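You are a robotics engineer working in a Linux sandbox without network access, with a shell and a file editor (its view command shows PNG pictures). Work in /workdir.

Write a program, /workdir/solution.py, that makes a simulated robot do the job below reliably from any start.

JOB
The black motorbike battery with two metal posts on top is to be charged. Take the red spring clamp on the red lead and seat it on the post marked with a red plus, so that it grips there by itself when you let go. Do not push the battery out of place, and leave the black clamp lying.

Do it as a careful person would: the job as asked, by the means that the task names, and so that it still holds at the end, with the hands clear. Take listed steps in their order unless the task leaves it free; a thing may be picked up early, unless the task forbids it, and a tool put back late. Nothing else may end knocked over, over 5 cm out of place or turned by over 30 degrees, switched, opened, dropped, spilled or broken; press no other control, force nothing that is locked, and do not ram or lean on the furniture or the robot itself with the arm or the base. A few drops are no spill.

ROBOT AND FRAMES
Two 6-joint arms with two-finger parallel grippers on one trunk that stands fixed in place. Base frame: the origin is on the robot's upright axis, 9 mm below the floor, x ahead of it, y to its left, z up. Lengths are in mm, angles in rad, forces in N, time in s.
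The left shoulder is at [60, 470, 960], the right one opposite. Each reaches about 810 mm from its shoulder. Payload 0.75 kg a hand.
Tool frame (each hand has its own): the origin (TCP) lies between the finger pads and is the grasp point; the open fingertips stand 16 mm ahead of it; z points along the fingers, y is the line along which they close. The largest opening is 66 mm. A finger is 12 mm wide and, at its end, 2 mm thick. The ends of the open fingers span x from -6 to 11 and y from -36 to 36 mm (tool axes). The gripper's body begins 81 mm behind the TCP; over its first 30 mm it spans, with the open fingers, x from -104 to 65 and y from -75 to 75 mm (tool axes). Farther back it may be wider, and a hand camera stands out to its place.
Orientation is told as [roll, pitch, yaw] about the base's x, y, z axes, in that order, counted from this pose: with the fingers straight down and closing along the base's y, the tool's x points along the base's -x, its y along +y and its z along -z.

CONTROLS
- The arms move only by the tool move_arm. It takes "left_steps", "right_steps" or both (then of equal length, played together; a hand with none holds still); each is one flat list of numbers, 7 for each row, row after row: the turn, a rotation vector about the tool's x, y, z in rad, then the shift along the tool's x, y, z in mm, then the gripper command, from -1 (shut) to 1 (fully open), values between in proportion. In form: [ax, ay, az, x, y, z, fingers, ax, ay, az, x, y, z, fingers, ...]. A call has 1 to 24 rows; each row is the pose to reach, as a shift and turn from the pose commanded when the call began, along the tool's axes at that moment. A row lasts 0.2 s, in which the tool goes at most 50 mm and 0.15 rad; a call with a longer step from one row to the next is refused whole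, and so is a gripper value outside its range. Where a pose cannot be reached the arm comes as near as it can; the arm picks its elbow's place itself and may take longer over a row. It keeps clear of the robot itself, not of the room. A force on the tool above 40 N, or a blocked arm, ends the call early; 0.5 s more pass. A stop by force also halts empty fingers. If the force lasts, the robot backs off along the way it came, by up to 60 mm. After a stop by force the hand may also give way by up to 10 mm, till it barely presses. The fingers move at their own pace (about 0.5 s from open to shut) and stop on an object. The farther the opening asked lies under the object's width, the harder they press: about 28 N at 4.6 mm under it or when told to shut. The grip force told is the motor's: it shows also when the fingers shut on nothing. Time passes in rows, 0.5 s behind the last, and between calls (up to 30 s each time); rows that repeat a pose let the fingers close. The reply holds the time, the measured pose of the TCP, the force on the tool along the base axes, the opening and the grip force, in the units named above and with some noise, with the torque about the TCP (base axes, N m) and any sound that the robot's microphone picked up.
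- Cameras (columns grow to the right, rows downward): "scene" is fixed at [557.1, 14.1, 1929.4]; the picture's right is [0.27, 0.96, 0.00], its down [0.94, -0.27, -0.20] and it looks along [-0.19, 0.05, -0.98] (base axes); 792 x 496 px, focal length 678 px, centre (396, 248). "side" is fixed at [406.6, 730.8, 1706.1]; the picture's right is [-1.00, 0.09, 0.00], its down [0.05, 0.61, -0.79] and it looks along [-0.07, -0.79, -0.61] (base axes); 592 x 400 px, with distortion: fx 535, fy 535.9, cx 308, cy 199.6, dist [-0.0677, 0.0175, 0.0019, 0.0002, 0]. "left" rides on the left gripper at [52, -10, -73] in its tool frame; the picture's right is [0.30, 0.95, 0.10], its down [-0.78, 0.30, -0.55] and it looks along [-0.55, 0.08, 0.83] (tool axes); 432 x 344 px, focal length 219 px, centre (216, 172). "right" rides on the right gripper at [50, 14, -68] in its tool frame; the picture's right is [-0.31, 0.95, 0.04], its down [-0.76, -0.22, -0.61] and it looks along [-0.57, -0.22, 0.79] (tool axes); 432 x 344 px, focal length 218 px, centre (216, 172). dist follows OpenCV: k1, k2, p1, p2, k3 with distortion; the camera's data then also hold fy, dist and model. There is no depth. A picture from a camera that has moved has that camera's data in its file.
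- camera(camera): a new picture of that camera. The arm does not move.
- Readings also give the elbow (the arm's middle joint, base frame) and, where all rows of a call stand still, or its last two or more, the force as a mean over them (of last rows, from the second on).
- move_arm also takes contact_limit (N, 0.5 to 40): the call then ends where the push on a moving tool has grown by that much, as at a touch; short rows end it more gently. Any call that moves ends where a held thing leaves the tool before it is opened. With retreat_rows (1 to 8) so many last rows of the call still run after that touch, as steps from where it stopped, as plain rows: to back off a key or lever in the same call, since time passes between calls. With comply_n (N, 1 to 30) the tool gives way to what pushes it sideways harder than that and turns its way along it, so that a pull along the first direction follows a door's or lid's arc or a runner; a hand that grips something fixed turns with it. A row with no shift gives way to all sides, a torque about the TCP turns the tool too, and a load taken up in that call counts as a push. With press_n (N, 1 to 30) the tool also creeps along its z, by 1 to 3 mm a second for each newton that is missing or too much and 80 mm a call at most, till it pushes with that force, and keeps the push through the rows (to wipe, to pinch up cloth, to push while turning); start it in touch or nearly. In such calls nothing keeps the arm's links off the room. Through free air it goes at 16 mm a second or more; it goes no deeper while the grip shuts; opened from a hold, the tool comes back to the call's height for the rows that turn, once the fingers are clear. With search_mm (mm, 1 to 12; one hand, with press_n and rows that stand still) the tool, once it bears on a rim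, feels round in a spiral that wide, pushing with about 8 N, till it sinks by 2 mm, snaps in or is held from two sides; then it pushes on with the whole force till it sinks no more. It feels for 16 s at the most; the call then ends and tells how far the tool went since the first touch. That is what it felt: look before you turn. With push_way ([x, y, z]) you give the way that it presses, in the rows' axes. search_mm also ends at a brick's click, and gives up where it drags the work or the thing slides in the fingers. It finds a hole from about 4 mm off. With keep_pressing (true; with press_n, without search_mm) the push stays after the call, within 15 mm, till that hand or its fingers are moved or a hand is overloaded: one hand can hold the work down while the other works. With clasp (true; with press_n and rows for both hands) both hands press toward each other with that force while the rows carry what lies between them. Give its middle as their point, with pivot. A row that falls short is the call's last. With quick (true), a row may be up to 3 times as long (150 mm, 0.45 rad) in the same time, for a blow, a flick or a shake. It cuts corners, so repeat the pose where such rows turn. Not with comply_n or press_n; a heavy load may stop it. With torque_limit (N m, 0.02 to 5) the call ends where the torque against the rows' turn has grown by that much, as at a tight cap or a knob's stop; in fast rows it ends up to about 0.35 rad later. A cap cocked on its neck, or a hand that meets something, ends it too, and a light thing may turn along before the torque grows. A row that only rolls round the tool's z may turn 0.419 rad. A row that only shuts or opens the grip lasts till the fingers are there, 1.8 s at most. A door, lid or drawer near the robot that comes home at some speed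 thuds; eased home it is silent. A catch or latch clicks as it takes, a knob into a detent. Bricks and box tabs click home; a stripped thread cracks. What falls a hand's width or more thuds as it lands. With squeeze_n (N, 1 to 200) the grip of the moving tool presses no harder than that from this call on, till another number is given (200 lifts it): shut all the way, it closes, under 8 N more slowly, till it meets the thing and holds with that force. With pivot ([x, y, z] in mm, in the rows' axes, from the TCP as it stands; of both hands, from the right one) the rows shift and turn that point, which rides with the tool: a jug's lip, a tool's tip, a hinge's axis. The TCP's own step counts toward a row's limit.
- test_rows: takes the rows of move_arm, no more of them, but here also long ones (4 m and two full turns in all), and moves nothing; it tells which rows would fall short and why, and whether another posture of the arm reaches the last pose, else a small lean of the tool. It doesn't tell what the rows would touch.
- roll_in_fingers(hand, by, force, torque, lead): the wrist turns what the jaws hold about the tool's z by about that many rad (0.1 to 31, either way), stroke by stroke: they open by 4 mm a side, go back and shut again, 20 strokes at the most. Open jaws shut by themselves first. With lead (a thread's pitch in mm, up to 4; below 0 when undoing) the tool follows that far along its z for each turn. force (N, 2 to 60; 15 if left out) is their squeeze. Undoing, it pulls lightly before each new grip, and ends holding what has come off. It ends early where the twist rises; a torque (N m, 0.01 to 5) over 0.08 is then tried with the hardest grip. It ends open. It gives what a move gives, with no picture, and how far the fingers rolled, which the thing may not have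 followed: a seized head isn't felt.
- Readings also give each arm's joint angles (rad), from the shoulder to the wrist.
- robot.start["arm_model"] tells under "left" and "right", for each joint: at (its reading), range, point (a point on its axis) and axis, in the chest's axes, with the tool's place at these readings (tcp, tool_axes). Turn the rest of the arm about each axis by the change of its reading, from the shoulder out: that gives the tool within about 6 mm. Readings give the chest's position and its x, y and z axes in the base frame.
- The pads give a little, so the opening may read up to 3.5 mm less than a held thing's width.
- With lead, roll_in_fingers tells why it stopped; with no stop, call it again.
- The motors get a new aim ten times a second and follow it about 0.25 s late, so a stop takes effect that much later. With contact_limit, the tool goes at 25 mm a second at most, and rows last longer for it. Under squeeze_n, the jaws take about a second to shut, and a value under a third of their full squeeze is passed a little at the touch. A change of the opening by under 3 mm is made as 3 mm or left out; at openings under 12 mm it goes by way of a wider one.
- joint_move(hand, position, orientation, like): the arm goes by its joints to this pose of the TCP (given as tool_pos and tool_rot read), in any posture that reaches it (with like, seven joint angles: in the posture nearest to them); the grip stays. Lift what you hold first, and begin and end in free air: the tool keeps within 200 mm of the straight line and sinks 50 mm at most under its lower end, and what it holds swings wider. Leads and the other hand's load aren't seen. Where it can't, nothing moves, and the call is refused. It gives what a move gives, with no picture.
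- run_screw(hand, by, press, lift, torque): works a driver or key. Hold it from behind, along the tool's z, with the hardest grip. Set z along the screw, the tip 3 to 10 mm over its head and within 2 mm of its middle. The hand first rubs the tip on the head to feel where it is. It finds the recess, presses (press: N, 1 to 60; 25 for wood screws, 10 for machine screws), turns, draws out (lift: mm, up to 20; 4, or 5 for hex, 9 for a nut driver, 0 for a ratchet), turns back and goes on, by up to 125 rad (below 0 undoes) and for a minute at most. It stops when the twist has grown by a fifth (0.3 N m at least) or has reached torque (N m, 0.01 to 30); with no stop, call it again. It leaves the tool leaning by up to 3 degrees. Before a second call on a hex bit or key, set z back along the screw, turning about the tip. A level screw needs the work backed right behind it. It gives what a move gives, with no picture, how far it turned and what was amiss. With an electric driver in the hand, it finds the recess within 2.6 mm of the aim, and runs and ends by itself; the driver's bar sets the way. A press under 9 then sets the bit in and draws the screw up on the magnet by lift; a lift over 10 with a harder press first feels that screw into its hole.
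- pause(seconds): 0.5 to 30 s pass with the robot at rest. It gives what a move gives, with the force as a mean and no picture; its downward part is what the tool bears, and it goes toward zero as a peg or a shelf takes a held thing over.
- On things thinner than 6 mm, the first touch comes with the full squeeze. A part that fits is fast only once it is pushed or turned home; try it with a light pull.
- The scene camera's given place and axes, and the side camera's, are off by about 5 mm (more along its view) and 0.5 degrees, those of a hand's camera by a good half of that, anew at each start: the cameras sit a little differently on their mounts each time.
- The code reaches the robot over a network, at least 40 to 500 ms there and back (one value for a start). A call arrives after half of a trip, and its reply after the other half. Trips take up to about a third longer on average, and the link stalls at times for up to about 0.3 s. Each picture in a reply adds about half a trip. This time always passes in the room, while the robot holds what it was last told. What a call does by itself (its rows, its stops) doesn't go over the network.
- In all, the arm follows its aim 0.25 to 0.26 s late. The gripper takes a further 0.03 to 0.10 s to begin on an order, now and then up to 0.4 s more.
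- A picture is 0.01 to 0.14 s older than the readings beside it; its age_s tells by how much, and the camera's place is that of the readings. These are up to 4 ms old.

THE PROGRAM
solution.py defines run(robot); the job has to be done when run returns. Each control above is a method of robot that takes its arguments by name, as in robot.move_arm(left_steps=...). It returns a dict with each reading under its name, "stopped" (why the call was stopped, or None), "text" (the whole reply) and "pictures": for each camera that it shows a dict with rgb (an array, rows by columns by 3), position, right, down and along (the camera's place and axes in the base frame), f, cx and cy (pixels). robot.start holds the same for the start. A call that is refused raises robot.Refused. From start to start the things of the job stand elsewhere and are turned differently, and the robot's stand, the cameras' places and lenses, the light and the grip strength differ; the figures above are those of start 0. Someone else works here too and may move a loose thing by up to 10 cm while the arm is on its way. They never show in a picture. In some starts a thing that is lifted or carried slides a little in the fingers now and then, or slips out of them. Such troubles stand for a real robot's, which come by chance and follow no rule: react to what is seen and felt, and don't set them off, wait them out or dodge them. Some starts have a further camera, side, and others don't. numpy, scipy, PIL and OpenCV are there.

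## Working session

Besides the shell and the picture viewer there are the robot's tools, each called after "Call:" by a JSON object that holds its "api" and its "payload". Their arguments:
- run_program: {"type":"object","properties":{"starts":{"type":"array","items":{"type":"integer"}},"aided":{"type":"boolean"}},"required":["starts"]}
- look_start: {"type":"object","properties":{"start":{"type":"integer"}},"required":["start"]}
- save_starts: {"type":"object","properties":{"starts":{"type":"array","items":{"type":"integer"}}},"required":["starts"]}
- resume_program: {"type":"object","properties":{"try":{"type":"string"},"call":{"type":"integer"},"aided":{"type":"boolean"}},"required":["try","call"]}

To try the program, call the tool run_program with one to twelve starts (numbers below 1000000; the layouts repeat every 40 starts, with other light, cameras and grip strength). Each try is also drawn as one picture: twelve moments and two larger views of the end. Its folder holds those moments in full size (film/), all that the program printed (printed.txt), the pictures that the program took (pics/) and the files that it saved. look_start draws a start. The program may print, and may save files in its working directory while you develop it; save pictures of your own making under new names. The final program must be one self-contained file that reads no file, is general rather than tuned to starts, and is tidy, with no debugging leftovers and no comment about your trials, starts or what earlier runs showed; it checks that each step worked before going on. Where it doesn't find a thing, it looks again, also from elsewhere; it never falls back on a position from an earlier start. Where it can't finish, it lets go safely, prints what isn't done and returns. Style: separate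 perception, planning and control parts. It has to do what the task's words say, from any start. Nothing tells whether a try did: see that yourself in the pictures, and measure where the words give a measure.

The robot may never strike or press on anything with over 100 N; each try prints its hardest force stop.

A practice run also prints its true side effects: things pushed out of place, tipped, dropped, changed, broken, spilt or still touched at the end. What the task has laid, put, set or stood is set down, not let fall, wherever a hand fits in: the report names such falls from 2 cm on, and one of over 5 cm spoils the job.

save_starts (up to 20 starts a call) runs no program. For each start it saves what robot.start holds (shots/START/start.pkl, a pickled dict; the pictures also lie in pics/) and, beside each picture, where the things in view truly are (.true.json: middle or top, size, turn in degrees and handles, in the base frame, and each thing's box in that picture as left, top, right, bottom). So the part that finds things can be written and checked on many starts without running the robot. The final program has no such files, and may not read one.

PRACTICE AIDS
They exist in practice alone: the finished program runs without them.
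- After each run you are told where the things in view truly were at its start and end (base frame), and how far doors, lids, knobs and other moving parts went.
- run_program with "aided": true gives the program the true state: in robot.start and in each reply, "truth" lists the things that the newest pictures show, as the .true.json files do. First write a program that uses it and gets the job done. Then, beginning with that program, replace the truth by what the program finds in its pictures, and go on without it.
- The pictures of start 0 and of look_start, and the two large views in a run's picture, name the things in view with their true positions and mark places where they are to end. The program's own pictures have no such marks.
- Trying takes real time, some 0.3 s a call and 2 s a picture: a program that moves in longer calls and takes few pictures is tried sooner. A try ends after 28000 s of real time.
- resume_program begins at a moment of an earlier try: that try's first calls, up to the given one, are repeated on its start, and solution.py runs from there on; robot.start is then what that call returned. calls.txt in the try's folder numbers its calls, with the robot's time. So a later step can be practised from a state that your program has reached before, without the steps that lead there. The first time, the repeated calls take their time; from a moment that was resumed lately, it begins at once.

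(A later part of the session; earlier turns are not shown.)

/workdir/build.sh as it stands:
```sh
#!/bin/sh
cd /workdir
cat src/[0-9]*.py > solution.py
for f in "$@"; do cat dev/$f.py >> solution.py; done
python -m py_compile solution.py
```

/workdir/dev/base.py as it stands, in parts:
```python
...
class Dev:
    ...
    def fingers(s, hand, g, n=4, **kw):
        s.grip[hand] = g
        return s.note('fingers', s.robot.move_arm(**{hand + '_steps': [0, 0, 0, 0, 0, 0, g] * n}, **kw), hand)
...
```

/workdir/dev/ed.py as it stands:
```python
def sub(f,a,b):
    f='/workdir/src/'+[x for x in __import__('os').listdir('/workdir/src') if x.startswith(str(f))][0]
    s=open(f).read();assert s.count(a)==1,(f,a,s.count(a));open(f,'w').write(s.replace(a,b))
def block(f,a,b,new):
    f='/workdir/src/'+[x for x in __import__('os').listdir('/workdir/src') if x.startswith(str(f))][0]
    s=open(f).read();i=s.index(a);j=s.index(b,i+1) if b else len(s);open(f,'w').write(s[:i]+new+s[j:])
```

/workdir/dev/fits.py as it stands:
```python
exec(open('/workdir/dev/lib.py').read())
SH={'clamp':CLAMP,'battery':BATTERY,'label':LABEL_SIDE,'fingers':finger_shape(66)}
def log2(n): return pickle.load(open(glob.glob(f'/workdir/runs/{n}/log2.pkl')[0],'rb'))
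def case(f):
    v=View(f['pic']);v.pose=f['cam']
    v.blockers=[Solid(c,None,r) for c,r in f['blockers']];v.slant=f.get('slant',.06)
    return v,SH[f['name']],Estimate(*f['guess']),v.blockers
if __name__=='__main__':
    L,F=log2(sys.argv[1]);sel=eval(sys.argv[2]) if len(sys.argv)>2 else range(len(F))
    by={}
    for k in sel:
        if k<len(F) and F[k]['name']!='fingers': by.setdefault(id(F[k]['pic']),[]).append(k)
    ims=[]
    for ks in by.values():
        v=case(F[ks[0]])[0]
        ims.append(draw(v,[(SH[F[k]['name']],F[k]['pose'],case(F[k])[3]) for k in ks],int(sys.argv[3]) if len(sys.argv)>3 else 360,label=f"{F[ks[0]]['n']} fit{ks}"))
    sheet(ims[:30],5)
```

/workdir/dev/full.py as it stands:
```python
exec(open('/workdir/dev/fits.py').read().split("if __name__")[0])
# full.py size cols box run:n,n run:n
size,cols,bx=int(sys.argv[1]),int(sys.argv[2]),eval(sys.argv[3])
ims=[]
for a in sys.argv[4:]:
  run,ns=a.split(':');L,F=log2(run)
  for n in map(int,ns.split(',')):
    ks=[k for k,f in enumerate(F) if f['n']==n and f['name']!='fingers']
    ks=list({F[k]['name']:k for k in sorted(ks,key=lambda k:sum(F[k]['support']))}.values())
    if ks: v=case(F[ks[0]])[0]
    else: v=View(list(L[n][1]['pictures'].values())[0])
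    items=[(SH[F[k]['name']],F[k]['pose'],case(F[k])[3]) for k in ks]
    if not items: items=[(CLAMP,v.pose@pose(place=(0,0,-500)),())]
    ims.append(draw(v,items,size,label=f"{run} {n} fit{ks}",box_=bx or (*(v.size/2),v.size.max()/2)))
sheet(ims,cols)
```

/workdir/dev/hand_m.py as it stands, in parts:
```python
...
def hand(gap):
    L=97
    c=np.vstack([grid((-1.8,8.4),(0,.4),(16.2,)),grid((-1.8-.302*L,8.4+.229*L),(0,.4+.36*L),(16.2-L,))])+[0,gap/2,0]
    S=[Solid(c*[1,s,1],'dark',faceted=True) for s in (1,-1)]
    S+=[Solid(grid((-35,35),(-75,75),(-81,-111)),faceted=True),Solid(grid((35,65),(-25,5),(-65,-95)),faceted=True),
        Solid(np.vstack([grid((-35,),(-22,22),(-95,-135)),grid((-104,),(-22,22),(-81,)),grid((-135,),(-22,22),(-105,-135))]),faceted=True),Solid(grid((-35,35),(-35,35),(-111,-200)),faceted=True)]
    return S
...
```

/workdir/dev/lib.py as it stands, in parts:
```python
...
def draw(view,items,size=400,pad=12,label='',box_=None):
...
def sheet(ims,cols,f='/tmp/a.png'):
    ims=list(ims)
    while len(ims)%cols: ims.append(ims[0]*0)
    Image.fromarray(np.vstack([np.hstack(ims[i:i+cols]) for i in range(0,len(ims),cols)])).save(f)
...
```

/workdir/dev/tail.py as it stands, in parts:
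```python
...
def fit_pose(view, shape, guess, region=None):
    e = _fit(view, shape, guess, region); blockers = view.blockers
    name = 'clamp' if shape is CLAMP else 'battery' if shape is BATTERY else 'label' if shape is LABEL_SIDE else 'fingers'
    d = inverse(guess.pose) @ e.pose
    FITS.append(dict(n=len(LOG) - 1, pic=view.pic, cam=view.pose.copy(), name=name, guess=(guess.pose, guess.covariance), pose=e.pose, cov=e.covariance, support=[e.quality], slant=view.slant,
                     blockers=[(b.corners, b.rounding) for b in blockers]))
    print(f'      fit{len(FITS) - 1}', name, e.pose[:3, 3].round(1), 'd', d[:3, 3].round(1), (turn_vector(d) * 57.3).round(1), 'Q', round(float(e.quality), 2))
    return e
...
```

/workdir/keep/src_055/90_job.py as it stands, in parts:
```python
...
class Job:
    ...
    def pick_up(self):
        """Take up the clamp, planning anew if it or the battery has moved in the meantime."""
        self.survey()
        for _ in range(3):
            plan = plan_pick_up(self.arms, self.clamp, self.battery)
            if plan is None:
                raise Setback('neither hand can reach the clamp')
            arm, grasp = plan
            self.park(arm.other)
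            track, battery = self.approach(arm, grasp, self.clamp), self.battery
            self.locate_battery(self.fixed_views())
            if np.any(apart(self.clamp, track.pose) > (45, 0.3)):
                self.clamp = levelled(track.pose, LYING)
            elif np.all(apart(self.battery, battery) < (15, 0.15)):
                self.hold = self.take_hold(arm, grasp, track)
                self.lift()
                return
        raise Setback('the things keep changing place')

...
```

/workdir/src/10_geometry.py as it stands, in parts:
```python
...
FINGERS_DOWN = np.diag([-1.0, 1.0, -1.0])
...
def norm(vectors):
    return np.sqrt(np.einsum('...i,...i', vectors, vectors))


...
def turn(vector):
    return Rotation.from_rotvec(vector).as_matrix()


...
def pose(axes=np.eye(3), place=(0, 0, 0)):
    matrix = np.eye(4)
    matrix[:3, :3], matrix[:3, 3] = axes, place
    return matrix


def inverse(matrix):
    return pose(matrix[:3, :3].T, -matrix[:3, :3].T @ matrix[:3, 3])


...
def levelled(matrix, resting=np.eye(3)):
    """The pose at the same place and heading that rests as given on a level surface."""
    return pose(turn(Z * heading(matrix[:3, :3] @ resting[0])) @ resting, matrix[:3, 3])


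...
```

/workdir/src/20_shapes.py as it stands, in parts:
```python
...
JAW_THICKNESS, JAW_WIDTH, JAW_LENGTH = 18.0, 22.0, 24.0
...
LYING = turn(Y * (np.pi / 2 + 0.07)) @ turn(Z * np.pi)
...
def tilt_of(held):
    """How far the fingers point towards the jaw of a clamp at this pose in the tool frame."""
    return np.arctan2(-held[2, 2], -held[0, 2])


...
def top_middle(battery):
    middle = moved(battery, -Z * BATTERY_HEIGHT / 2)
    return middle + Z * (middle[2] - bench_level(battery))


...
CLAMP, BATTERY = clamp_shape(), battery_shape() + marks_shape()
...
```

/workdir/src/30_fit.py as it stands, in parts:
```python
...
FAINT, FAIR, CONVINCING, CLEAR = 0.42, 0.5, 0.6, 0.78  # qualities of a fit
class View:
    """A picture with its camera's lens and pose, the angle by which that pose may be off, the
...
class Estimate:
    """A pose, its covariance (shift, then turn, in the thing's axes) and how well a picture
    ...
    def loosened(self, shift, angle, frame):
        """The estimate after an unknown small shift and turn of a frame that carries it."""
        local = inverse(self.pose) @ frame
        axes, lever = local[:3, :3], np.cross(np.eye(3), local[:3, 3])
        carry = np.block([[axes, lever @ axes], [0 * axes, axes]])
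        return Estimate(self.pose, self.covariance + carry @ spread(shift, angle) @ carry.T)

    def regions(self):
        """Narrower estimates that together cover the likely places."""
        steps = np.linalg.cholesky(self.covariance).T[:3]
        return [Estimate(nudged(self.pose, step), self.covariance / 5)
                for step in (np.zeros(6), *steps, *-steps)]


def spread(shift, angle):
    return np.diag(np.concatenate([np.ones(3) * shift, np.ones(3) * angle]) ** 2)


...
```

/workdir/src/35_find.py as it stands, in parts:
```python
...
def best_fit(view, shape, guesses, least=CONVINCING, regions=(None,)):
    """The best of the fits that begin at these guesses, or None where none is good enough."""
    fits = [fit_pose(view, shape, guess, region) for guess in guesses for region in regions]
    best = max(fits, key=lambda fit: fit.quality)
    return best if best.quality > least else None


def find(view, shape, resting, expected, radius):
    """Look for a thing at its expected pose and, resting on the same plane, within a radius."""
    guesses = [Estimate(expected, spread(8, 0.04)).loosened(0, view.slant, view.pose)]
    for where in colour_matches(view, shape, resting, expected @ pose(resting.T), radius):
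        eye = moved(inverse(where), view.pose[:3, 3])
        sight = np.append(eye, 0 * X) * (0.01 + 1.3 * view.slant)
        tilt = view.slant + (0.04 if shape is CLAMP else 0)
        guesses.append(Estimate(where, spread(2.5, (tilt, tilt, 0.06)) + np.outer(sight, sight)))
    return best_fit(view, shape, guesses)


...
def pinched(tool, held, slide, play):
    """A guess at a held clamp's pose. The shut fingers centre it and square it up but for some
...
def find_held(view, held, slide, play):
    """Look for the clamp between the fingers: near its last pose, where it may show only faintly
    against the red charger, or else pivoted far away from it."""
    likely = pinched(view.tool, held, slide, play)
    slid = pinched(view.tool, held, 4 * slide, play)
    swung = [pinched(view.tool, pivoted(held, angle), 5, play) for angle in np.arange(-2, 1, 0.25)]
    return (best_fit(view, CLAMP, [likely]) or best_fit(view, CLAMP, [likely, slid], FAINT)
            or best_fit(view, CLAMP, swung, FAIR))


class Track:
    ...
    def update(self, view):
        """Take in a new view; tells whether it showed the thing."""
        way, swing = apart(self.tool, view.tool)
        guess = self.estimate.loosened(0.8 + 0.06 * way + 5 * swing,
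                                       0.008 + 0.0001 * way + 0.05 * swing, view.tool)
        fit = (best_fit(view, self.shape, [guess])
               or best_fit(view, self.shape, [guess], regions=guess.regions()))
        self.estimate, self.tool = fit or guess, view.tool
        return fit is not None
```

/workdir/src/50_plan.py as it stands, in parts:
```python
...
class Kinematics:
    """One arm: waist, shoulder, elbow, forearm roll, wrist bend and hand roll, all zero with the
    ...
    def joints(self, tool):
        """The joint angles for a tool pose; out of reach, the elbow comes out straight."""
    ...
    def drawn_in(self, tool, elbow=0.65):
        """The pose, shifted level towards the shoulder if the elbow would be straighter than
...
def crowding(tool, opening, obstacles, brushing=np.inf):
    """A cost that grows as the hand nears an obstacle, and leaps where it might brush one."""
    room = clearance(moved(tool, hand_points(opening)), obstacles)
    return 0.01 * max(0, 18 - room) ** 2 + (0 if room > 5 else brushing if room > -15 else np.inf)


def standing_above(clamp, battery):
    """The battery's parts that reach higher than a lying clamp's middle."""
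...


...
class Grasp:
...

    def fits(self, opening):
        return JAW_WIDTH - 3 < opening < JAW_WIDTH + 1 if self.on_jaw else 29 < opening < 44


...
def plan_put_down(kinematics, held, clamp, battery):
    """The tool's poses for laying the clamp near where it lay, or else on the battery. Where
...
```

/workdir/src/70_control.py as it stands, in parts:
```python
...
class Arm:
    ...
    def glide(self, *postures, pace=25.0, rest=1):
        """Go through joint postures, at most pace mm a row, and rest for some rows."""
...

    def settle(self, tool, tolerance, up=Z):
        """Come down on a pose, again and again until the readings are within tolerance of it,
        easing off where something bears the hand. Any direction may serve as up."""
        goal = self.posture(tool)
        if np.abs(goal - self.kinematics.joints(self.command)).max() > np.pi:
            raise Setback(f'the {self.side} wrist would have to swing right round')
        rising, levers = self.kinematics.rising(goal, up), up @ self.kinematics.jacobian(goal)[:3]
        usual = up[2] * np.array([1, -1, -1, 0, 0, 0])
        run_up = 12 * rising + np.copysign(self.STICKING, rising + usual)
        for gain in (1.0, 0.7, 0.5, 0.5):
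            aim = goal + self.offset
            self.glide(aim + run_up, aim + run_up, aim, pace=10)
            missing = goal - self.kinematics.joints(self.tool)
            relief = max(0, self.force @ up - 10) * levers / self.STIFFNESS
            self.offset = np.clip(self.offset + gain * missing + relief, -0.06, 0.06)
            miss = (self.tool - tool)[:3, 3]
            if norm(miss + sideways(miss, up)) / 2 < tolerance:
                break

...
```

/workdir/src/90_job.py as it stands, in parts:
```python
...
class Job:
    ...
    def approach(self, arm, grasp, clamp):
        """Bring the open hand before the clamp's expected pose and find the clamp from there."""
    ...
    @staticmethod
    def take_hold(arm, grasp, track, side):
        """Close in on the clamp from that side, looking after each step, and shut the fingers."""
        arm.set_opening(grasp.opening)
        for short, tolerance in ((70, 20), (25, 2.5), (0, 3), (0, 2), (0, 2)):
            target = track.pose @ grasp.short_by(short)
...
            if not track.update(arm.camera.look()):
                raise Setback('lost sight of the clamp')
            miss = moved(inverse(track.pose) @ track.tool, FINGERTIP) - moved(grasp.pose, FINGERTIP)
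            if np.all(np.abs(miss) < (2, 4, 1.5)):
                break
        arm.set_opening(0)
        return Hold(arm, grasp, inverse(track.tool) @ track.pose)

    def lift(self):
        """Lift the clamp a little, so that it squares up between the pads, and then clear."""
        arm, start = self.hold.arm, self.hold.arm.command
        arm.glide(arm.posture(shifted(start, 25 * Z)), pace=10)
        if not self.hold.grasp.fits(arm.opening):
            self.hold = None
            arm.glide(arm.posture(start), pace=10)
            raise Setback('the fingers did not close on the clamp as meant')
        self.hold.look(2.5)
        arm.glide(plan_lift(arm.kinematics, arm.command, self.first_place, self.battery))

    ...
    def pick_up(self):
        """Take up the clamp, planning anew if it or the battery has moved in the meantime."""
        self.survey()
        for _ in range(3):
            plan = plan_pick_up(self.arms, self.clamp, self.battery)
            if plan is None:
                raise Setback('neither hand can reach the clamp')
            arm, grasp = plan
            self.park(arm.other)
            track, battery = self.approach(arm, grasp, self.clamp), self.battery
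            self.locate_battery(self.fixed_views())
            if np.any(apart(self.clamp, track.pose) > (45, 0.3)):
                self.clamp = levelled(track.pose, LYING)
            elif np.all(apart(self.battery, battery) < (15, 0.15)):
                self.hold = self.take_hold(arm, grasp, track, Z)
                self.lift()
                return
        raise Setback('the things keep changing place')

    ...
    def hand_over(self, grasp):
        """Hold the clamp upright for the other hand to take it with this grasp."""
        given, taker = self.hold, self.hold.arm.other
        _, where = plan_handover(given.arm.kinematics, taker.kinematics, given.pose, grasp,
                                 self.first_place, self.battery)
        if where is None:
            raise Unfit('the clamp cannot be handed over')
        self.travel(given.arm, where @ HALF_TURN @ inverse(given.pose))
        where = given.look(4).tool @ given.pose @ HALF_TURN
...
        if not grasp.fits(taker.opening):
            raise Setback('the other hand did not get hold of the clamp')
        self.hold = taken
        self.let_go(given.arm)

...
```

```bash
cd /workdir && export OMP_NUM_THREADS=1 && python dev/full.py 432 3 None 057_start437:43,45,46 057_start430:68,70,71; grep -v "fit.*battery" runs/057_start418/printed.txt | sed -n '/land>settle/,$p' | grep -v "line_up>settle" | head -64 | cut -c1-112
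```

```text
56 r land>settle 126.2 [538.1, -102.7, 1038.4] e,w 1.3 0.63 F [2.5, 2.1, 5.4] gap 21.0  
57 r land>press 128.8 [538.0, -103.4, 1031.7] e,w 1.32 0.621 F [3.32, 0.08, 12.01] gap 21.0  
58 r push_on>press 131.1 [538.1, -103.4, 1031.5] e,w 1.32 0.618 F [2.06, 0.16, 20.04] gap 21.0  
59 r push_on>press 133.3 [538.0, -103.4, 1031.3] e,w 1.32 0.616 F [0.56, 1.58, 25.13] gap 21.0  
60 r push_on>press 135.1 [538.1, -103.3, 1031.0] e,w 1.32 0.616 F [-2.33, 0.14, 26.48] gap 21.0  
61 r push_on>press 139.5 [538.3, -103.7, 1030.4] e,w 1.32 0.616 F [4.53, 3.79, 3.02] gap 21.0  
63 cam right ([544.0, -94.0, 1094.0], 154.0, 1) ([521.0, -50.0, 958.0], -66.0, 0)
      fit43 clamp [ 538.4  -99.8 1043.4] d [ 0.1 -0.1  1. ] [ 0.4 -2.9  0.3] Q 0.71
65 cam right ([546.0, -95.0, 1092.0], 154.0, 3) ([521.0, -50.0, 958.0], -66.0, 0)
      fit45 clamp [ 540.9  -97.9 1041. ] d [-0.1 -0.2 -0. ] [0.4 0.  0.5] Q 0.7
66 r land>settle 150.8 [538.9, -100.9, 1037.9] e,w 1.32 0.628 F [3.6, 2.2, 5.3] gap 21.0  
67 r land>press 153.6 [540.4, -101.6, 1030.1] e,w 1.34 0.616 F [0.37, -1.55, 11.19] gap 21.0  
68 r land>settle 157.3 [537.9, -99.1, 1038.3] e,w 1.33 0.611 F [3.4, 3.1, 4.7] gap 21.0  
69 r land>settle 160.5 [538.2, -100.6, 1037.0] e,w 1.33 0.623 F [1.8, 1.0, 4.5] gap 21.0  
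70 r land>press 163.3 [539.8, -101.6, 1029.9] e,w 1.34 0.616 F [2.2, -0.9, 11.98] gap 21.0  
71 r land>settle 167.1 [538.5, -99.7, 1038.2] e,w 1.33 0.62 F [3.3, 1.4, 5.9] gap 21.0  
72 r land>press 169.8 [538.6, -99.7, 1029.9] e,w 1.34 0.611 F [7.75, 2.71, 13.74] gap 21.0  
73 r push_on>press 172.2 [538.6, -99.8, 1029.6] e,w 1.35 0.609 F [12.16, 4.78, 22.27] gap 21.0  
74 r push_on>press 174.2 [538.5, -99.8, 1029.6] e,w 1.35 0.609 F [3.14, 3.87, 23.94] gap 21.0  
75 r push_on>press 176.0 [538.5, -99.9, 1029.4] e,w 1.35 0.609 F [0.04, 1.79, 25.45] gap 21.0  
76 r push_on>press 177.5 [538.6, -99.8, 1029.2] e,w 1.35 0.607 F [4.16, 1.98, 26.75] gap 21.0  
77 r push_on>press 182.1 [538.1, -99.9, 1028.3] e,w 1.35 0.609 F [-2.03, 0.93, 1.25] gap 21.0  
79 cam right ([545.0, -95.0, 1095.0], 154.0, 1) ([521.0, -51.0, 958.0], -66.0, 0)
      fit47 clamp [ 538.6  -99.9 1043.3] d [ 0.2 -0.1  1.2] [ 1.  -2.7  0.8] Q 0.65
81 cam right ([547.0, -95.0, 1099.0], 154.0, 3) ([521.0, -51.0, 958.0], -66.0, 0)
      fit49 clamp [ 541.1  -97.4 1047.3] d [-0.1 -0.1 -0. ] [1.  0.  0.9] Q 0.67
82 r land>settle 193.5 [533.4, -103.3, 1035.3] e,w 1.39 0.625 F [1.9, 0.6, 4.2] gap 21.0  
83 r land>settle 196.6 [536.9, -105.1, 1035.5] e,w 1.38 0.623 F [-1.5, 0.0, 3.5] gap 21.0  
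84 r land>settle 199.8 [533.9, -104.6, 1037.8] e,w 1.39 0.623 F [3.9, 1.6, 5.4] gap 21.0  
85 r land>settle 203.0 [533.8, -103.5, 1036.6] e,w 1.39 0.623 F [4.2, 2.0, 5.6] gap 21.0  
86 r land>press 205.8 [536.7, -104.0, 1028.0] e,w 1.39 0.623 F [-2.56, -1.76, 10.81] gap 21.0  
87 r land>settle 209.5 [534.4, -103.5, 1036.7] e,w 1.39 0.623 F [3.0, 1.9, 5.0] gap 21.0  
88 r land>press 212.3 [535.0, -104.7, 1028.1] e,w 1.4 0.618 F [-2.95, -1.26, 9.84] gap 21.0  
89 r push_on>press 214.7 [535.2, -104.6, 1027.9] e,w 1.4 0.618 F [-0.36, -0.94, 21.01] gap 21.0  
90 r push_on>press 216.8 [535.1, -104.7, 1027.6] e,w 1.4 0.618 F [-10.84, -3.2, 23.83] gap 21.0  
91 r push_on>press 218.6 [535.3, -104.7, 1026.4] e,w 1.4 0.618 F [-7.8, -3.46, 27.62] gap 21.0  
92 r push_on>press 223.0 [535.2, -104.4, 1025.6] e,w 1.4 0.618 F [0.23, 0.15, 2.33] gap 21.0  
94 cam right ([546.0, -92.0, 1098.0], 154.0, 2) ([521.0, -51.0, 958.0], -66.0, 0)
      fit51 clamp [ 539.5  -98.6 1046.4] d [ 0.2 -0.2  1.9] [ 2.  -2.2  1.2] Q 0.57
      fit52 clamp [ 539.5  -98.6 1046.4] d [ 0.2 -0.2  1.9] [ 2.  -2.2  1.2] Q 0.57
      fit53 clamp [ 540.1  -97.7 1046.9] d [-0.8 -0.1  2.5] [ 2.1 -1.9  1.1] Q 0.61
96 cam right ([545.0, -96.0, 1101.0], 154.0, 2) ([521.0, -51.0, 958.0], -66.0, 0)
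      fit55 clamp [ 539.1  -97.3 1048.3] d [-0.1 -0.  -0.7] [2.2 0.4 1.2] Q 0.64
97 r land>settle 234.8 [538.2, -105.9, 1034.7] e,w 1.4 0.637 F [3.5, 2.7, 5.7] gap 21.0  
98 r land>press 237.5 [539.8, -106.8, 1025.4] e,w 1.4 0.632 F [0.72, -0.87, 11.06] gap 21.0  
99 r land>settle 241.3 [538.2, -107.3, 1033.3] e,w 1.4 0.634 F [0.4, 1.5, 4.3] gap 21.0  
100 r land>settle 244.6 [536.5, -104.0, 1035.3] e,w 1.4 0.628 F [3.8, 2.5, 5.5] gap 21.0  
101 r land>settle 247.8 [537.0, -105.7, 1035.5] e,w 1.4 0.635 F [3.5, 1.8, 5.8] gap 21.0  
102 r land>press 250.6 [538.3, -106.8, 1025.3] e,w 1.41 0.632 F [7.11, 3.5, 11.93] gap 21.0  
103 r push_on>press 252.9 [538.5, -106.8, 1024.9] e,w 1.41 0.628 F [3.25, -0.36, 19.7] gap 21.0  
104 r push_on>press 255.3 [538.4, -107.0, 1024.6] e,w 1.41 0.625 F [6.35, 1.7, 26.97] gap 21.0  
105 r push_on>press 259.4 [538.1, -106.8, 1024.2] e,w 1.41 0.627 F [6.5, 2.78, 2.62] gap 21.0  
107 cam right ([546.0, -92.0, 1099.0], 154.0, 3) ([521.0, -51.0, 958.0], -66.0, 0)
      fit57 clamp [ 538.8  -98.5 1047.4] d [ 0.  -0.2  0.9] [ 0.5 -1.5 -0.3] Q 0.4
      fit58 clamp [ 538.8  -98.5 1047.4] d [ 0.  -0.2  0.9] [ 0.5 -1.5 -0.3] Q 0.4
      fit59 clamp [ 539.1  -97.8 1054.3] d [ 0.  -0.2  7.9] [ 2.  -5.4  0.6] Q 0.6
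Setback: the clamp has shifted too far between the fingers.
108 cam right ([546.0, -92.0, 1099.0], 154.0, 3) ([521.0, -51.0, 958.0], -66.0, 0)
      fit60 clamp [ 539.1  -97.8 1054.3] d [-0.  -0.2  0. ] [2.1 0.  0.6] Q 0.61
Setback: there is no place to lay the clamp.
109 cam scene ([546.0, -92.0, 1099.0], 154.0, 3) ([521.0, -51.0, 958.0], -66.0, 0)
110 cam right ([546.0, -92.0, 1099.0], 154.0, 3) ([521.0, -51.0, 958.0], -66.0, 0)
      fit64 clamp [ 539.2  -97.7 1054.3] d [-0.2 -0.2  0. ] [2.1 0.1 0.5] Q 0.58
      fit65 clamp [ 539.2  -97.7 1054.3] d [-0.2 -0.2  0. ] [2.1 0.1 0.5] Q 0.58
```

View /tmp/a.png

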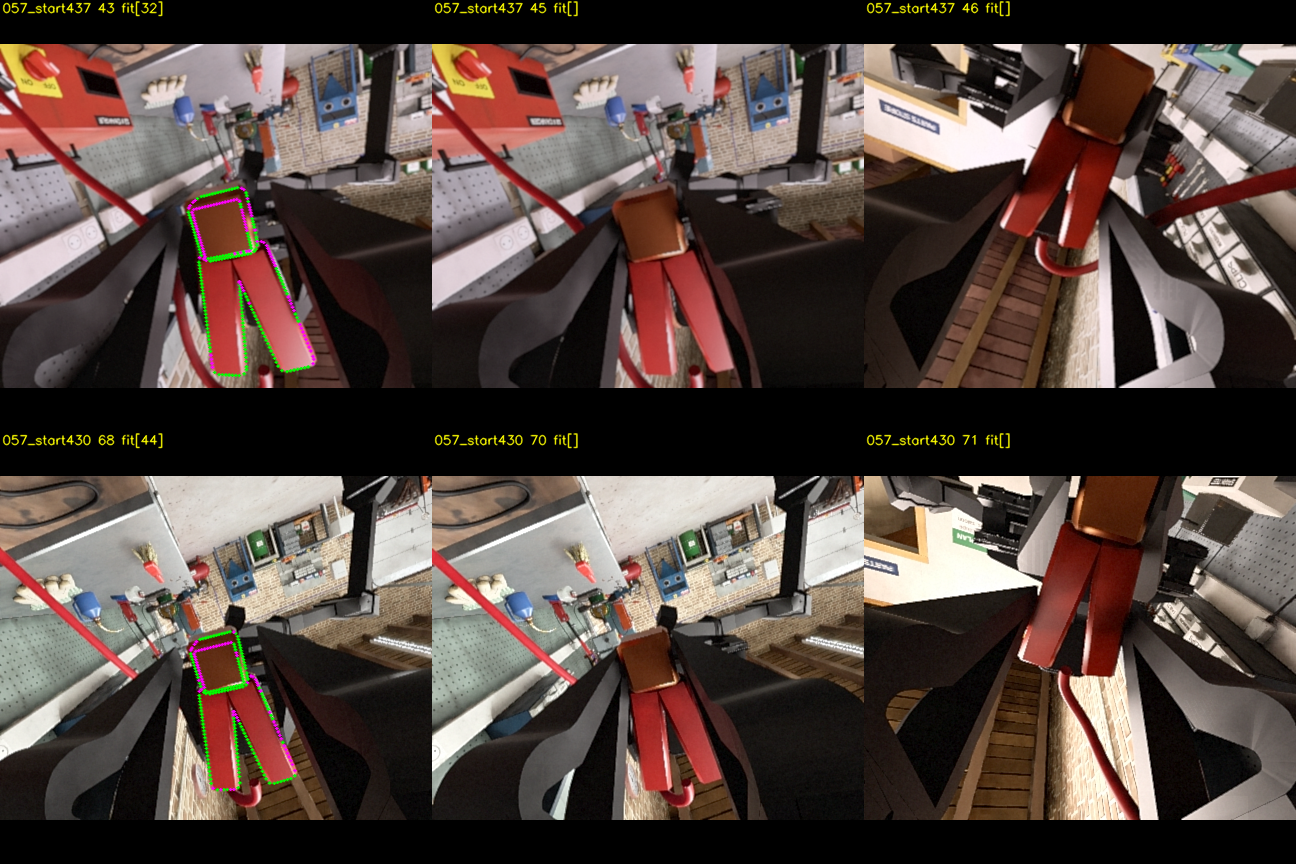

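```bash
cd /workdir && export OMP_NUM_THREADS=1 && grep "fingers" runs/057_start418/printed.txt | grep fit | cut -c1-100; grep -B9 -m1 "land>settle" runs/057_start418/printed.txt | cut -c1-112; python dev/full.py 640 2 None 057_start418:55,65
```

```text
      fit0 fingers [ 276.2  106.4 1159. ] d [-6.1  0.2  6.4] [-0.1 -0.  -0.1] Q 0.78
      fit1 fingers [ 270.5  -98.4 1161.6] d [1.6 2.1 2.9] [ 0.6 -0.2 -0.6] Q 0.91
      fit9 fingers [ 506.3  150.8 1052.6] d [-6.1  0.2  6.4] [-0.2 -0.  -0.2] Q 0.98
      fit38 battery [ 518.6  -51.3 1004. ] d [0.2 0.4 0.6] [-0.  -0.1 -0.1] Q 0.93
52 r line_up>settle 118.5 [537.5, -104.8, 1055.0] e,w 1.3 0.632 F [4.5, 2.6, 6.1] gap 21.0  
53 cam right ([544.0, -97.0, 1093.0], 152.0, 5) ([521.0, -50.0, 958.0], -66.0, 0)
      fit39 clamp [ 539.7  -99.4 1041.7] d [-0.3 -0.2 -1.4] [-0.5  1.1  0.3] Q 0.75
      fit40 battery [ 518.2  -50.9 1003.7] d [-0.5 -0.2 -0.3] [-0.  -0.1 -0.1] Q 0.9
54 r line_up>settle 122.5 [539.4, -102.3, 1053.1] e,w 1.27 0.635 F [4.4, 1.1, 5.9] gap 21.0  
55 cam right ([546.0, -94.0, 1091.0], 153.0, 4) ([521.0, -50.0, 958.0], -66.0, 0)
      fit41 clamp [ 541.   -97.1 1040.2] d [-0.2 -0.2  0.1] [-0.5  0.2  0.2] Q 0.73
      fit42 battery [ 517.9  -50.8 1004. ] d [-0.3 -0.2  0.4] [ 0.  0. -0.] Q 0.87
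56 r land>settle 126.2 [538.1, -102.7, 1038.4] e,w 1.3 0.63 F [2.5, 2.1, 5.4] gap 21.0  
```

View /tmp/a.png

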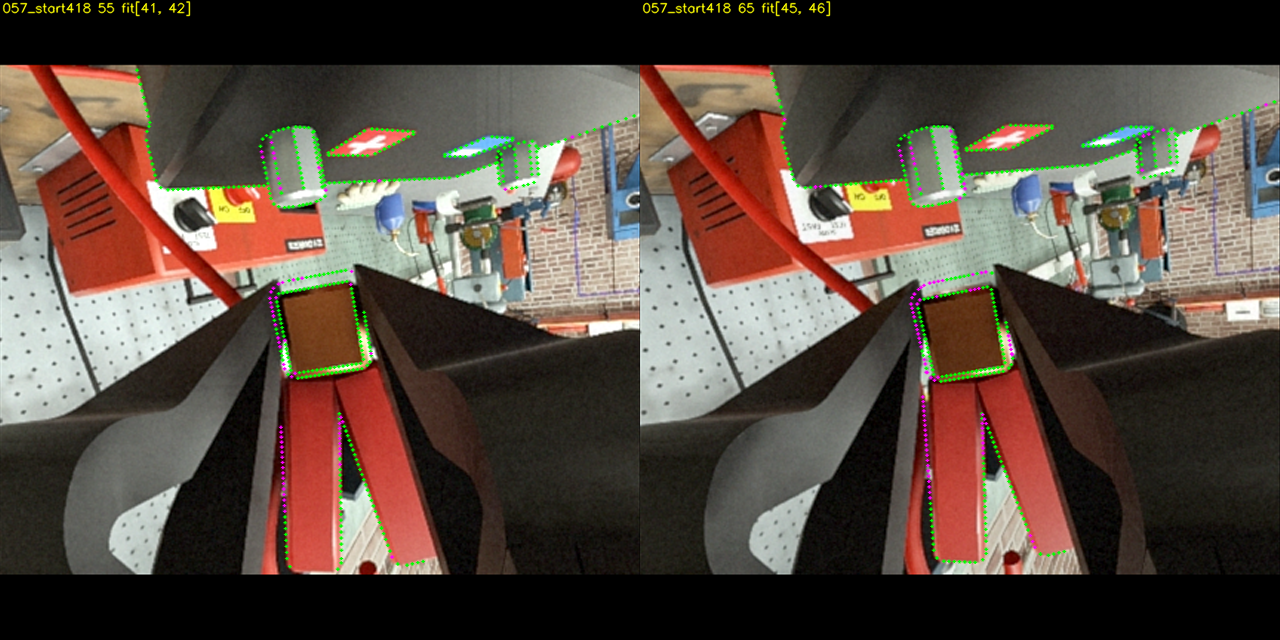

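```bash
cd /workdir && export OMP_NUM_THREADS=1 OPENBLAS_NUM_THREADS=1 && grep "fit.*clamp" runs/057_start418/printed.txt | sed -n '/fit2[0-9]/,/fit41/p' | cut -c1-100; cat dev/t_held.py | head -30; cat > /tmp/w.py <<'E'
__name__='x';exec(open('/workdir/dev/fits.py').read())
L,F=log2(sys.argv[1]);ims=[]
for k in eval(sys.argv[2]):
    f=F[k];v=case(f)[0];r=L[f['n']][1];s=sys.argv[3]
    T=pose(Rotation.from_euler('xyz',r[s+'_tool_rot']).as_matrix()@FINGERS_DOWN,r[s+'_tool_pos']);v.tool=T
    H=inverse(T)@f['pose'];print(k,'was',H[:3,3].round(1),round(tilt_of(H),2),round(f['support'][0],2))
    best=None
    for sl,g in [(x,pinched(T,H,x,.015)) for x in (2.5,6,10)]+[('free',Estimate(f['pose'],spread(4,.1)))]:
        e=fit_pose(v,CLAMP,g);G=inverse(T)@e.pose;print('   ',sl,G[:3,3].round(1),round(tilt_of(G),2),round(e.quality,2))
        if best is None or e.quality>best.quality: best=e
    ims.append(draw(v,[(CLAMP,best.pose,v.blockers)],340,label=str(k)))
sheet(ims,4)
E
cp /tmp/w.py dev/w.py; python dev/w.py 057_start418 "(41,45)" right
```

```text
      fit21 clamp [ 469.8  113.4 1041.8] d [-0.2  1.4  0.1] [ 1.5 -0.2  3.7] Q 0.78
      fit22 clamp [ 455.2  -60.1 1120.8] d [-0.1  1.8  0. ] [1.9 0.1 3.8] Q 0.82
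      fit23 clamp [ 450.8  -59.5 1107.2] d [ -0.7  -4.5 -13.6] [-0.7 -2.4  2.3] Q 0.84
      fit24 clamp [ 450.8  -59.  1107. ] d [-0.2  0.5  1.2] [-0.6 -1.8  2.4] Q 0.82
      fit25 clamp [ 457.7  -60.8 1216.7] d [-5.  -0.3 -0.4] [-0.8 -3.6  0.4] Q 0.57
      fit26 clamp [ 557.3  -32.1 1056.5] d [-23.2   3.9   8.5] [-2.4 -3.9 -0.6] Q 0.44
      fit27 clamp [ 452.6  -59.1 1107.9] d [-0.3  1.8  0.7] [0.5 2.5 0.4] Q 0.93
      fit28 clamp [ 453.8  -57.7 1109.3] d [-1.4  1.3  1.5] [ 0.3  0.4 -0.2] Q 0.9
      fit29 clamp [ 455.5  -58.9 1109.1] d [ 1.3  1.7 -0.2] [ 1.1 -0.1 -0.3] Q 0.65
      fit30 clamp [ 455.3  -59.6 1109.1] d [ 0.7 -0.2 -0.1] [-0.1 -0.6 -0.2] Q 0.62
      fit31 clamp [ 454.6  -58.3 1108.8] d [-1.4 -0.3  0.2] [-0.4  5.2  0.2] Q 0.73
      fit32 clamp [ 499.3 -129.3 1078.7] d [ 0.  -0.3  1.4] [-0.8 -1.2 -0. ] Q 0.67
      fit35 clamp [ 519.2 -134.3 1051.4] d [-0.1 -0.2 -0. ] [-0.6 -0.3  0.2] Q 0.7
      fit37 clamp [ 536.  -105.1 1037. ] d [-0.1 -0.3  0. ] [-0.6 -0.   0.4] Q 0.77
      fit39 clamp [ 539.7  -99.4 1041.7] d [-0.3 -0.2 -1.4] [-0.5  1.1  0.3] Q 0.75
      fit41 clamp [ 541.   -97.1 1040.2] d [-0.2 -0.2  0.1] [-0.5  0.2  0.2] Q 0.73
__name__='x';exec(open('/workdir/dev/ev.py').read())
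for run in sys.argv[1:]:
    for seq in sequences(run):
        it=seq[0];v,_,g,bl=case(it['c'][0]);H=inverse(it['tool'])@fit_pose(v,CLAMP,g,bl).pose
        f=lambda H:'%.1f,%.1f,%.2f'%(*moved(inverse(H),FINGERTIP)[::2],-turn_vector(inverse(H)@inverse(Grasp(True,0).pose))[1])
        row=[f(H)];tr=None;errs=[]
        for k,it in enumerate(seq[1:11]):
            v,_,g,bl=case(it['c'][0]);e=fit_pose(v,CLAMP,pinched(H,*((2.5,.08) if k<3 else (1.5,.05))).placed(it['tool']),bl)
            H=inverse(it['tool'])@e.pose;row.append(f(H)+' q%.1f'%quality(v,CLAMP,e,bl))
            if it['b'] and true_rel(it):
                bl=bl+placed(CLAMP,e.pose)
                if tr is None: tr=Track(BATTERY,fit_pose(v,BATTERY,Estimate(it['b'][0]['pose'],spread(4,.04)),bl),it['tool'])
                else: tr.update(v,it['tool'],bl)
                B=tr.pose;C=e.pose;err=turn(Z*heading((inverse(B)@C)[:3,0])).T@(moved(inverse(B)@C,43*Z)-true_rel(it)[0]+Z)
                if (inverse(B)@v.pose)[2,3]>2: errs.append(f"h{(inverse(B)@v.pose)[2,3]:.0f} {err.round(1).tolist()} q{quality(v,BATTERY,tr.estimate,bl):.1f}")
        print(run,' | '.join(row))
        if errs: print('        ',*errs)Traceback (most recent call last):
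  File "/workdir/dev/w.py", line 5, in <module>
    T=pose(Rotation.from_euler('xyz',r[s+'_tool_rot']).as_matrix()@FINGERS_DOWN,r[s+'_tool_pos']);v.tool=T
                                     ~^^^^^^^^^^^^^^^
KeyError: 'right_tool_rot'
```

```bash
cd /workdir && export OMP_NUM_THREADS=1 OPENBLAS_NUM_THREADS=1 && cat >> dev/fits.py <<'E'
E
python - <<'E'
s=open('dev/fits.py').read()
s=s.replace("if __name__","""def tool_of(L,f):
    side=list(L[f['n']][1]['pictures'])[0];r=L[0][1]
    T=pose(Rotation.from_euler('xyz',r[side+'_tool_rot']).as_matrix()@FINGERS_DOWN,r[side+'_tool_pos'])
    return side,View(f['pic']).pose@inverse(inverse(T)@View(r['pictures'][side]).pose)
if __name__""")
open('dev/fits.py','w').write(s)
s=open('dev/w.py').read()
i=s.index("    T=pose(");j=s.index("v.tool=T")
open('dev/w.py','w').write(s[:i]+"    T=tool_of(L,f)[1];"+s[j:])
E
python dev/w.py 057_start418 "(29,31,41,45)" right
```

```text
29 was [11.7 -1.5  8.3] 0.35 0.65
    2.5 [11.9 -1.   7.7] 0.37 0.66
    6 [12.2 -0.9  7.3] 0.36 0.66
    10 [12.2 -0.9  7.3] 0.36 0.65
    free [ 5.1 -4.6 17.5] 0.51 0.9
31 was [ 9.5  0.3 10.2] 0.44 0.73
    2.5 [ 8.6  0.2 11.1] 0.48 0.74
    6 [ 8.1  0.2 11.6] 0.5 0.75
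    10 [ 2.9  0.1 17.1] 0.5 0.89
    free [ 2.7  0.  17.5] 0.51 0.89
41 was [ 9.2  0.2 10.8] 0.43 0.73
    2.5 [ 9.   0.2 11. ] 0.44 0.75
    6 [ 8.9  0.1 11.2] 0.44 0.75
    10 [ 6.3  0.1 11.8] 0.43 0.72
    free [ 8.   1.7 10.1] 0.41 0.75
45 was [ 8.3  0.2 10.5] 0.38 0.7
    2.5 [ 8.1  0.1 10.7] 0.38 0.7
    6 [ 7.5  0.  11.2] 0.39 0.71
    10 [ 7.5  0.  11.3] 0.39 0.71
    free [ 2.1 -0.1 17. ] 0.45 0.85
```

View /tmp/a.png

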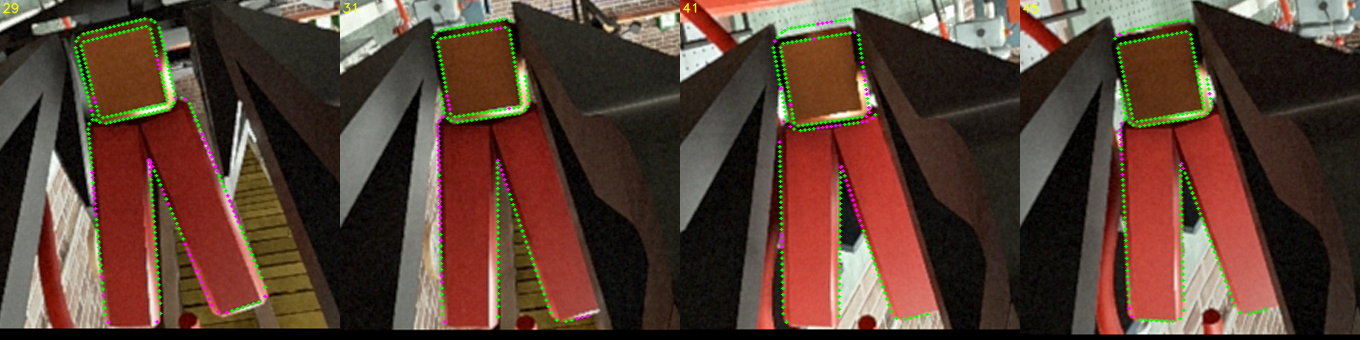

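```bash
cd /workdir && export OMP_NUM_THREADS=1 OPENBLAS_NUM_THREADS=1 && python - <<'E'
exec(open('dev/ed.py').read())
sub(70,'''    def settle(self, tool, tolerance, up=Z):
        """Come down on a pose, again and again until the readings are within tolerance of it,
        easing off where something bears the hand. Any direction may serve as up."""''','''    def settle(self, tool, tolerance, up=Z, straight=0):
        """Come down on a pose, again and again until the readings are within tolerance of it,
        easing off where something bears the hand. Any direction may serve as up; the run-up
        swerves from it, but for a last straight stretch."""''')
sub(70,'''            aim = goal + self.offset
            self.glide(aim + run_up, aim + run_up, aim, pace=10)
''','''            aim = goal + self.offset
            entry = aim + straight * rising
            self.glide(entry + run_up, entry + run_up, entry, aim, pace=10, rest=straight > 0)
''')
sub(90,'''    def take_hold(arm, grasp, track, side):
        """Close in on the clamp from that side, looking after each step, and shut the fingers."""''','''    def take_hold(arm, grasp, track, **way_in):
        """Close in on the clamp step by step, looking after each, and shut the fingers on it."""''')
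sub(90,"""            arm.settle(arm.kinematics.drawn_in(target) if short > 50 else target, tolerance, side)
""","""            target = arm.kinematics.drawn_in(target) if short > 50 else target
            arm.settle(target, tolerance, **way_in)
""")
sub(90,"self.take_hold(arm, grasp, track, Z)","self.take_hold(arm, grasp, track)")
sub(90,"""        taken = self.take_hold(taker, grasp, self.approach(taker, grasp, where), where[:3, 0])
        if not grasp.fits(taker.opening):""","""        track = self.approach(taker, grasp, where)
        taken = self.take_hold(taker, grasp, track, up=where[:3, 0], straight=18)
        if not grasp.fits(taker.opening, askew=3):""")
sub(50,'''    def fits(self, opening):
        return JAW_WIDTH - 3 < opening < JAW_WIDTH + 1 if self.on_jaw else 29 < opening < 44
''','''    def fits(self, opening, askew=0):
        """Whether the fingers' gap suits it; a clamp that is still askew makes it wider."""
        least, most = (JAW_WIDTH - 3, JAW_WIDTH + 1) if self.on_jaw else (29, 44)
        return least < opening < most + askew
''')
sub(70,"pace=10, rest=straight > 0)","pace=10)")
E
./build.sh; cat > dev/t_wide.py <<'E'
__name__='x';exec(open('/workdir/dev/fits.py').read())
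import time
out=[];n=0;t=time.time()
for d in sorted(sum([glob.glob(f'/workdir/runs/{p}/log2.pkl') for p in sys.argv[2:]],[])):
    run=d.split('/')[-2];L,F=log2(run);by={}
    for k,f in enumerate(F):
        if f['name']=='clamp' and f['n']>0 and list(L[f['n']][1]['pictures'])[0] in('left','right'): by.setdefault(f['n'],[]).append(k)
    for ks in by.values():
        k=max(ks,key=lambda k:F[k]['support'][0]);f=F[k];q=f['support'][0]
        if not .42<q<.78: continue
        v=case(f)[0];s,T=tool_of(L,f);v.tool=T;H=inverse(T)@f['pose']
        if norm(H[:3,3])>120: continue
        gap=[r[s+'_finger_gap'] for kind,r in L[:f['n']] if kind!='cam'][-1];n+=1
        held=gap<26
        g=pinched(T,H,4,.015).loosened((4,0,4),0,T) if held else Estimate(f['pose'],spread(4,.1))
        e=best_fit(v,CLAMP,[g],0,[None,*g.regions()[1:]]);G=inverse(T)@e.pose
        if e.quality>q+.06:
            print(run,k,f['n'],'held' if held else 'free',round(q,2),'->',round(e.quality,2),H[:3,3].round(1),round(tilt_of(H),2),'d',(G-H)[:3,3].round(1),round(tilt_of(G)-tilt_of(H),2),flush=True);out.append((run,k,e.pose))
print(n,time.time()-t);pickle.dump(out,open(sys.argv[1],'wb'))
E
python dev/t_wide.py /tmp/w1.pkl "056*" > /tmp/w1 2>&1 & python dev/t_wide.py /tmp/w2.pkl "041*" "042*" > /tmp/w2 2>&1; wait; wc -l /tmp/w1 /tmp/w2; tail -qn1 /tmp/w1 /tmp/w2; cat /tmp/w1 /tmp/w2 | awk '$7-$5>0.095' | cut -c5- | head -50
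```

```text
  26 /tmp/w1
   2 /tmp/w2
  28 total
94 113.51890277862549
26 31.82742428779602
start405 32 29 held 0.57 -> 0.71 [13.7  0.   9.2] 0.31 d [-2.6  0.1  0.4] -0.02
start405 38 42 held 0.57 -> 0.72 [12.1 -0.2  9.9] 0.29 d [-1.5  0.3 -0.3] -0.02
start409 31 29 held 0.62 -> 0.78 [13.3  0.1  9.9] 0.27 d [-1.7  0.1 -1.4] -0.03
start410 33 48 free 0.56 -> 0.91 [28.  -3.3 16.6] 0.3 d [-4.6 -2.5  4.5] 0.03
start410 56 77 free 0.68 -> 0.89 [25.  -3.4 15.7] 0.32 d [-1.8 -1.6  5.4] 0.02
start410 62 82 free 0.58 -> 0.89 [26.9 -2.5 17.5] 0.31 d [-3.4 -2.7  3.5] 0.02
start413 39 47 held 0.61 -> 0.84 [ 8.7 -0.2 10.1] 0.28 d [-6.1  0.2  0.4] -0.04
start415 31 30 held 0.7 -> 0.8 [11.6 -0.1 10.7] 0.39 d [-1.8  0.1 -0.9] -0.02
start415 35 43 held 0.7 -> 0.8 [11.3 -0.  10.6] 0.38 d [-1.7  0.  -1.2] -0.03
start418 52 44 free 0.45 -> 0.89 [ 27.5   0.9 -30.6] -0.97 d [4.9 0.7 1.7] 0.06
start418 83 89 free 0.5 -> 0.67 [ 7.7  1.6 12.3] 0.34 d [-4.9  0.8  5. ] 0.19
start418 143 162 held 0.77 -> 0.87 [11.8  0.  10.1] 0.37 d [-1.5 -0.1 -0.6] -0.02
start430 45 65 held 0.7 -> 0.85 [11.8  0.   9.7] 0.37 d [-1.6 -0.1 -0.2] -0.01
start430 54 73 held 0.75 -> 0.87 [11.7  0.   9.8] 0.36 d [-1.4 -0.1 -0.3] -0.01
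start430 56 75 held 0.73 -> 0.87 [12.2  0.  10.1] 0.37 d [-1.9 -0.1 -0.6] -0.02
start435 38 47 held 0.68 -> 0.83 [10.2  0.  11.3] 0.38 d [-1.6 -0.  -0.8] -0.02
start435 40 49 held 0.69 -> 0.86 [10.3  0.1 11.2] 0.38 d [-1.7 -0.1 -0.6] -0.02
```

```bash
cd /workdir && export OMP_NUM_THREADS=1 OPENBLAS_NUM_THREADS=1 && python - <<'E'
exec(open('dev/ed.py').read())
sub(35,'''def find(view, shape, resting''','''def reconsidered(view, shape, fit, wider):
    """A fit that is not clear may have caught the wrong edges: take a much better one if the
    search of a wider guess gives it."""
    quality = fit.quality if fit else CONVINCING
    return quality < CLEAR and best_fit(view, shape, [wider], quality + 0.1, wider.regions()) or fit


def find(view, shape, resting''')
sub(35,'''    return (best_fit(view, CLAMP, [likely]) or best_fit(view, CLAMP, [likely, slid], FAINT)
            or best_fit(view, CLAMP, swung, FAIR))
''','''    wider = pinched(view.tool, held, 4, play).loosened((4, 0, 4), 0, view.tool)
    fit = best_fit(view, CLAMP, [likely]) or best_fit(view, CLAMP, [likely, slid], FAINT)
    return reconsidered(view, CLAMP, fit, wider) or best_fit(view, CLAMP, swung, FAIR)
''')
sub(35,'''        self.estimate, self.tool = fit or guess, view.tool
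''','''        fit = reconsidered(view, self.shape, fit, guess.loosened(4, 0.1, guess.pose))
        self.estimate, self.tool = fit or guess, view.tool
''')
E
./build.sh; cat > dev/t_put.py <<'E'
__name__='x';exec(open('/workdir/dev/fits.py').read())
L,F=log2('057_start418');k=Kinematics(L[0][1],'right')
H=inverse(tool_of(L,F[60])[1])@F[60]['pose'];B=levelled(F[61]['pose'])
C=levelled(max([f for f in F[:9] if f['name']=='clamp'],key=lambda f:f['support'])['pose'],LYING)
print(H.round(2),tilt_of(H),plan_put_down(k,H,C,B) is None)
top=pose(levelled(B)[:3,:3],top_middle(B))
for yaw in (-.8,-1.2,-1.6,-2):
  spot=top@pose(turn(Z*yaw))@pose(LYING,(-42,0,9))
  for lean in (-.4,0,.4):
    t=spot@pose(turn(Z*lean),15*abs(lean)*X)@inverse(H);print(yaw,lean,t[:3,3].round(),k.joints(t),round(crowding(t,50.,standing_above(spot,B)),1))
E
python dev/t_put.py
```

```text
[[ 0.21 -0.04 -0.98 -2.26]
 [-0.01 -1.    0.04  0.19]
 [-0.98  0.   -0.21  7.78]
 [ 0.    0.    0.    1.  ]] 0.21671580007575603 True
-0.8 -0.4 [ 542.   -8. 1039.] [ 0.62 -0.37  0.    0.52  1.87  2.81] 1.1
-0.8 0 [ 539.   -6. 1033.] [ 0.73 -0.41  0.    0.13  1.72  2.75] inf
-0.8 0.4 [ 536.   -5. 1039.] [ 0.85 -0.41  0.   -0.27  1.57  2.75] inf
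-1.2 -0.4 [ 555.  -18. 1039.] [ 0.61 -0.39  0.    0.44  1.71 -3.13] 0.0
-1.2 0 [ 553.  -15. 1033.] [ 0.74 -0.41  0.    0.02  1.69  3.13] 0.1
-1.2 0.4 [ 551.  -13. 1039.] [ 0.87 -0.39  0.   -0.41  1.68  3.12] 1.0
-1.6 -0.4 [ 563.  -32. 1039.] [ 0.62 -0.41  0.    0.31  1.59 -2.78] 0.0
-1.6 0 [ 563.  -29. 1033.] [ 0.75 -0.41  0.   -0.1   1.71 -2.77] 0.0
-1.6 0.4 [ 561.  -26. 1039.] [ 0.86 -0.37  0.   -0.5   1.83 -2.82] 0.0
-2 -0.4 [ 565.  -49. 1039.] [ 0.66 -0.42  0.    0.13  1.52 -2.39] 1.1
-2 0 [ 566.  -45. 1033.] [ 0.76 -0.4   0.   -0.2   1.76 -2.4 ] 0.2
-2 0.4 [ 565.  -42. 1039.] [ 0.84 -0.36  0.   -0.53  1.99 -2.49] 0.0
```

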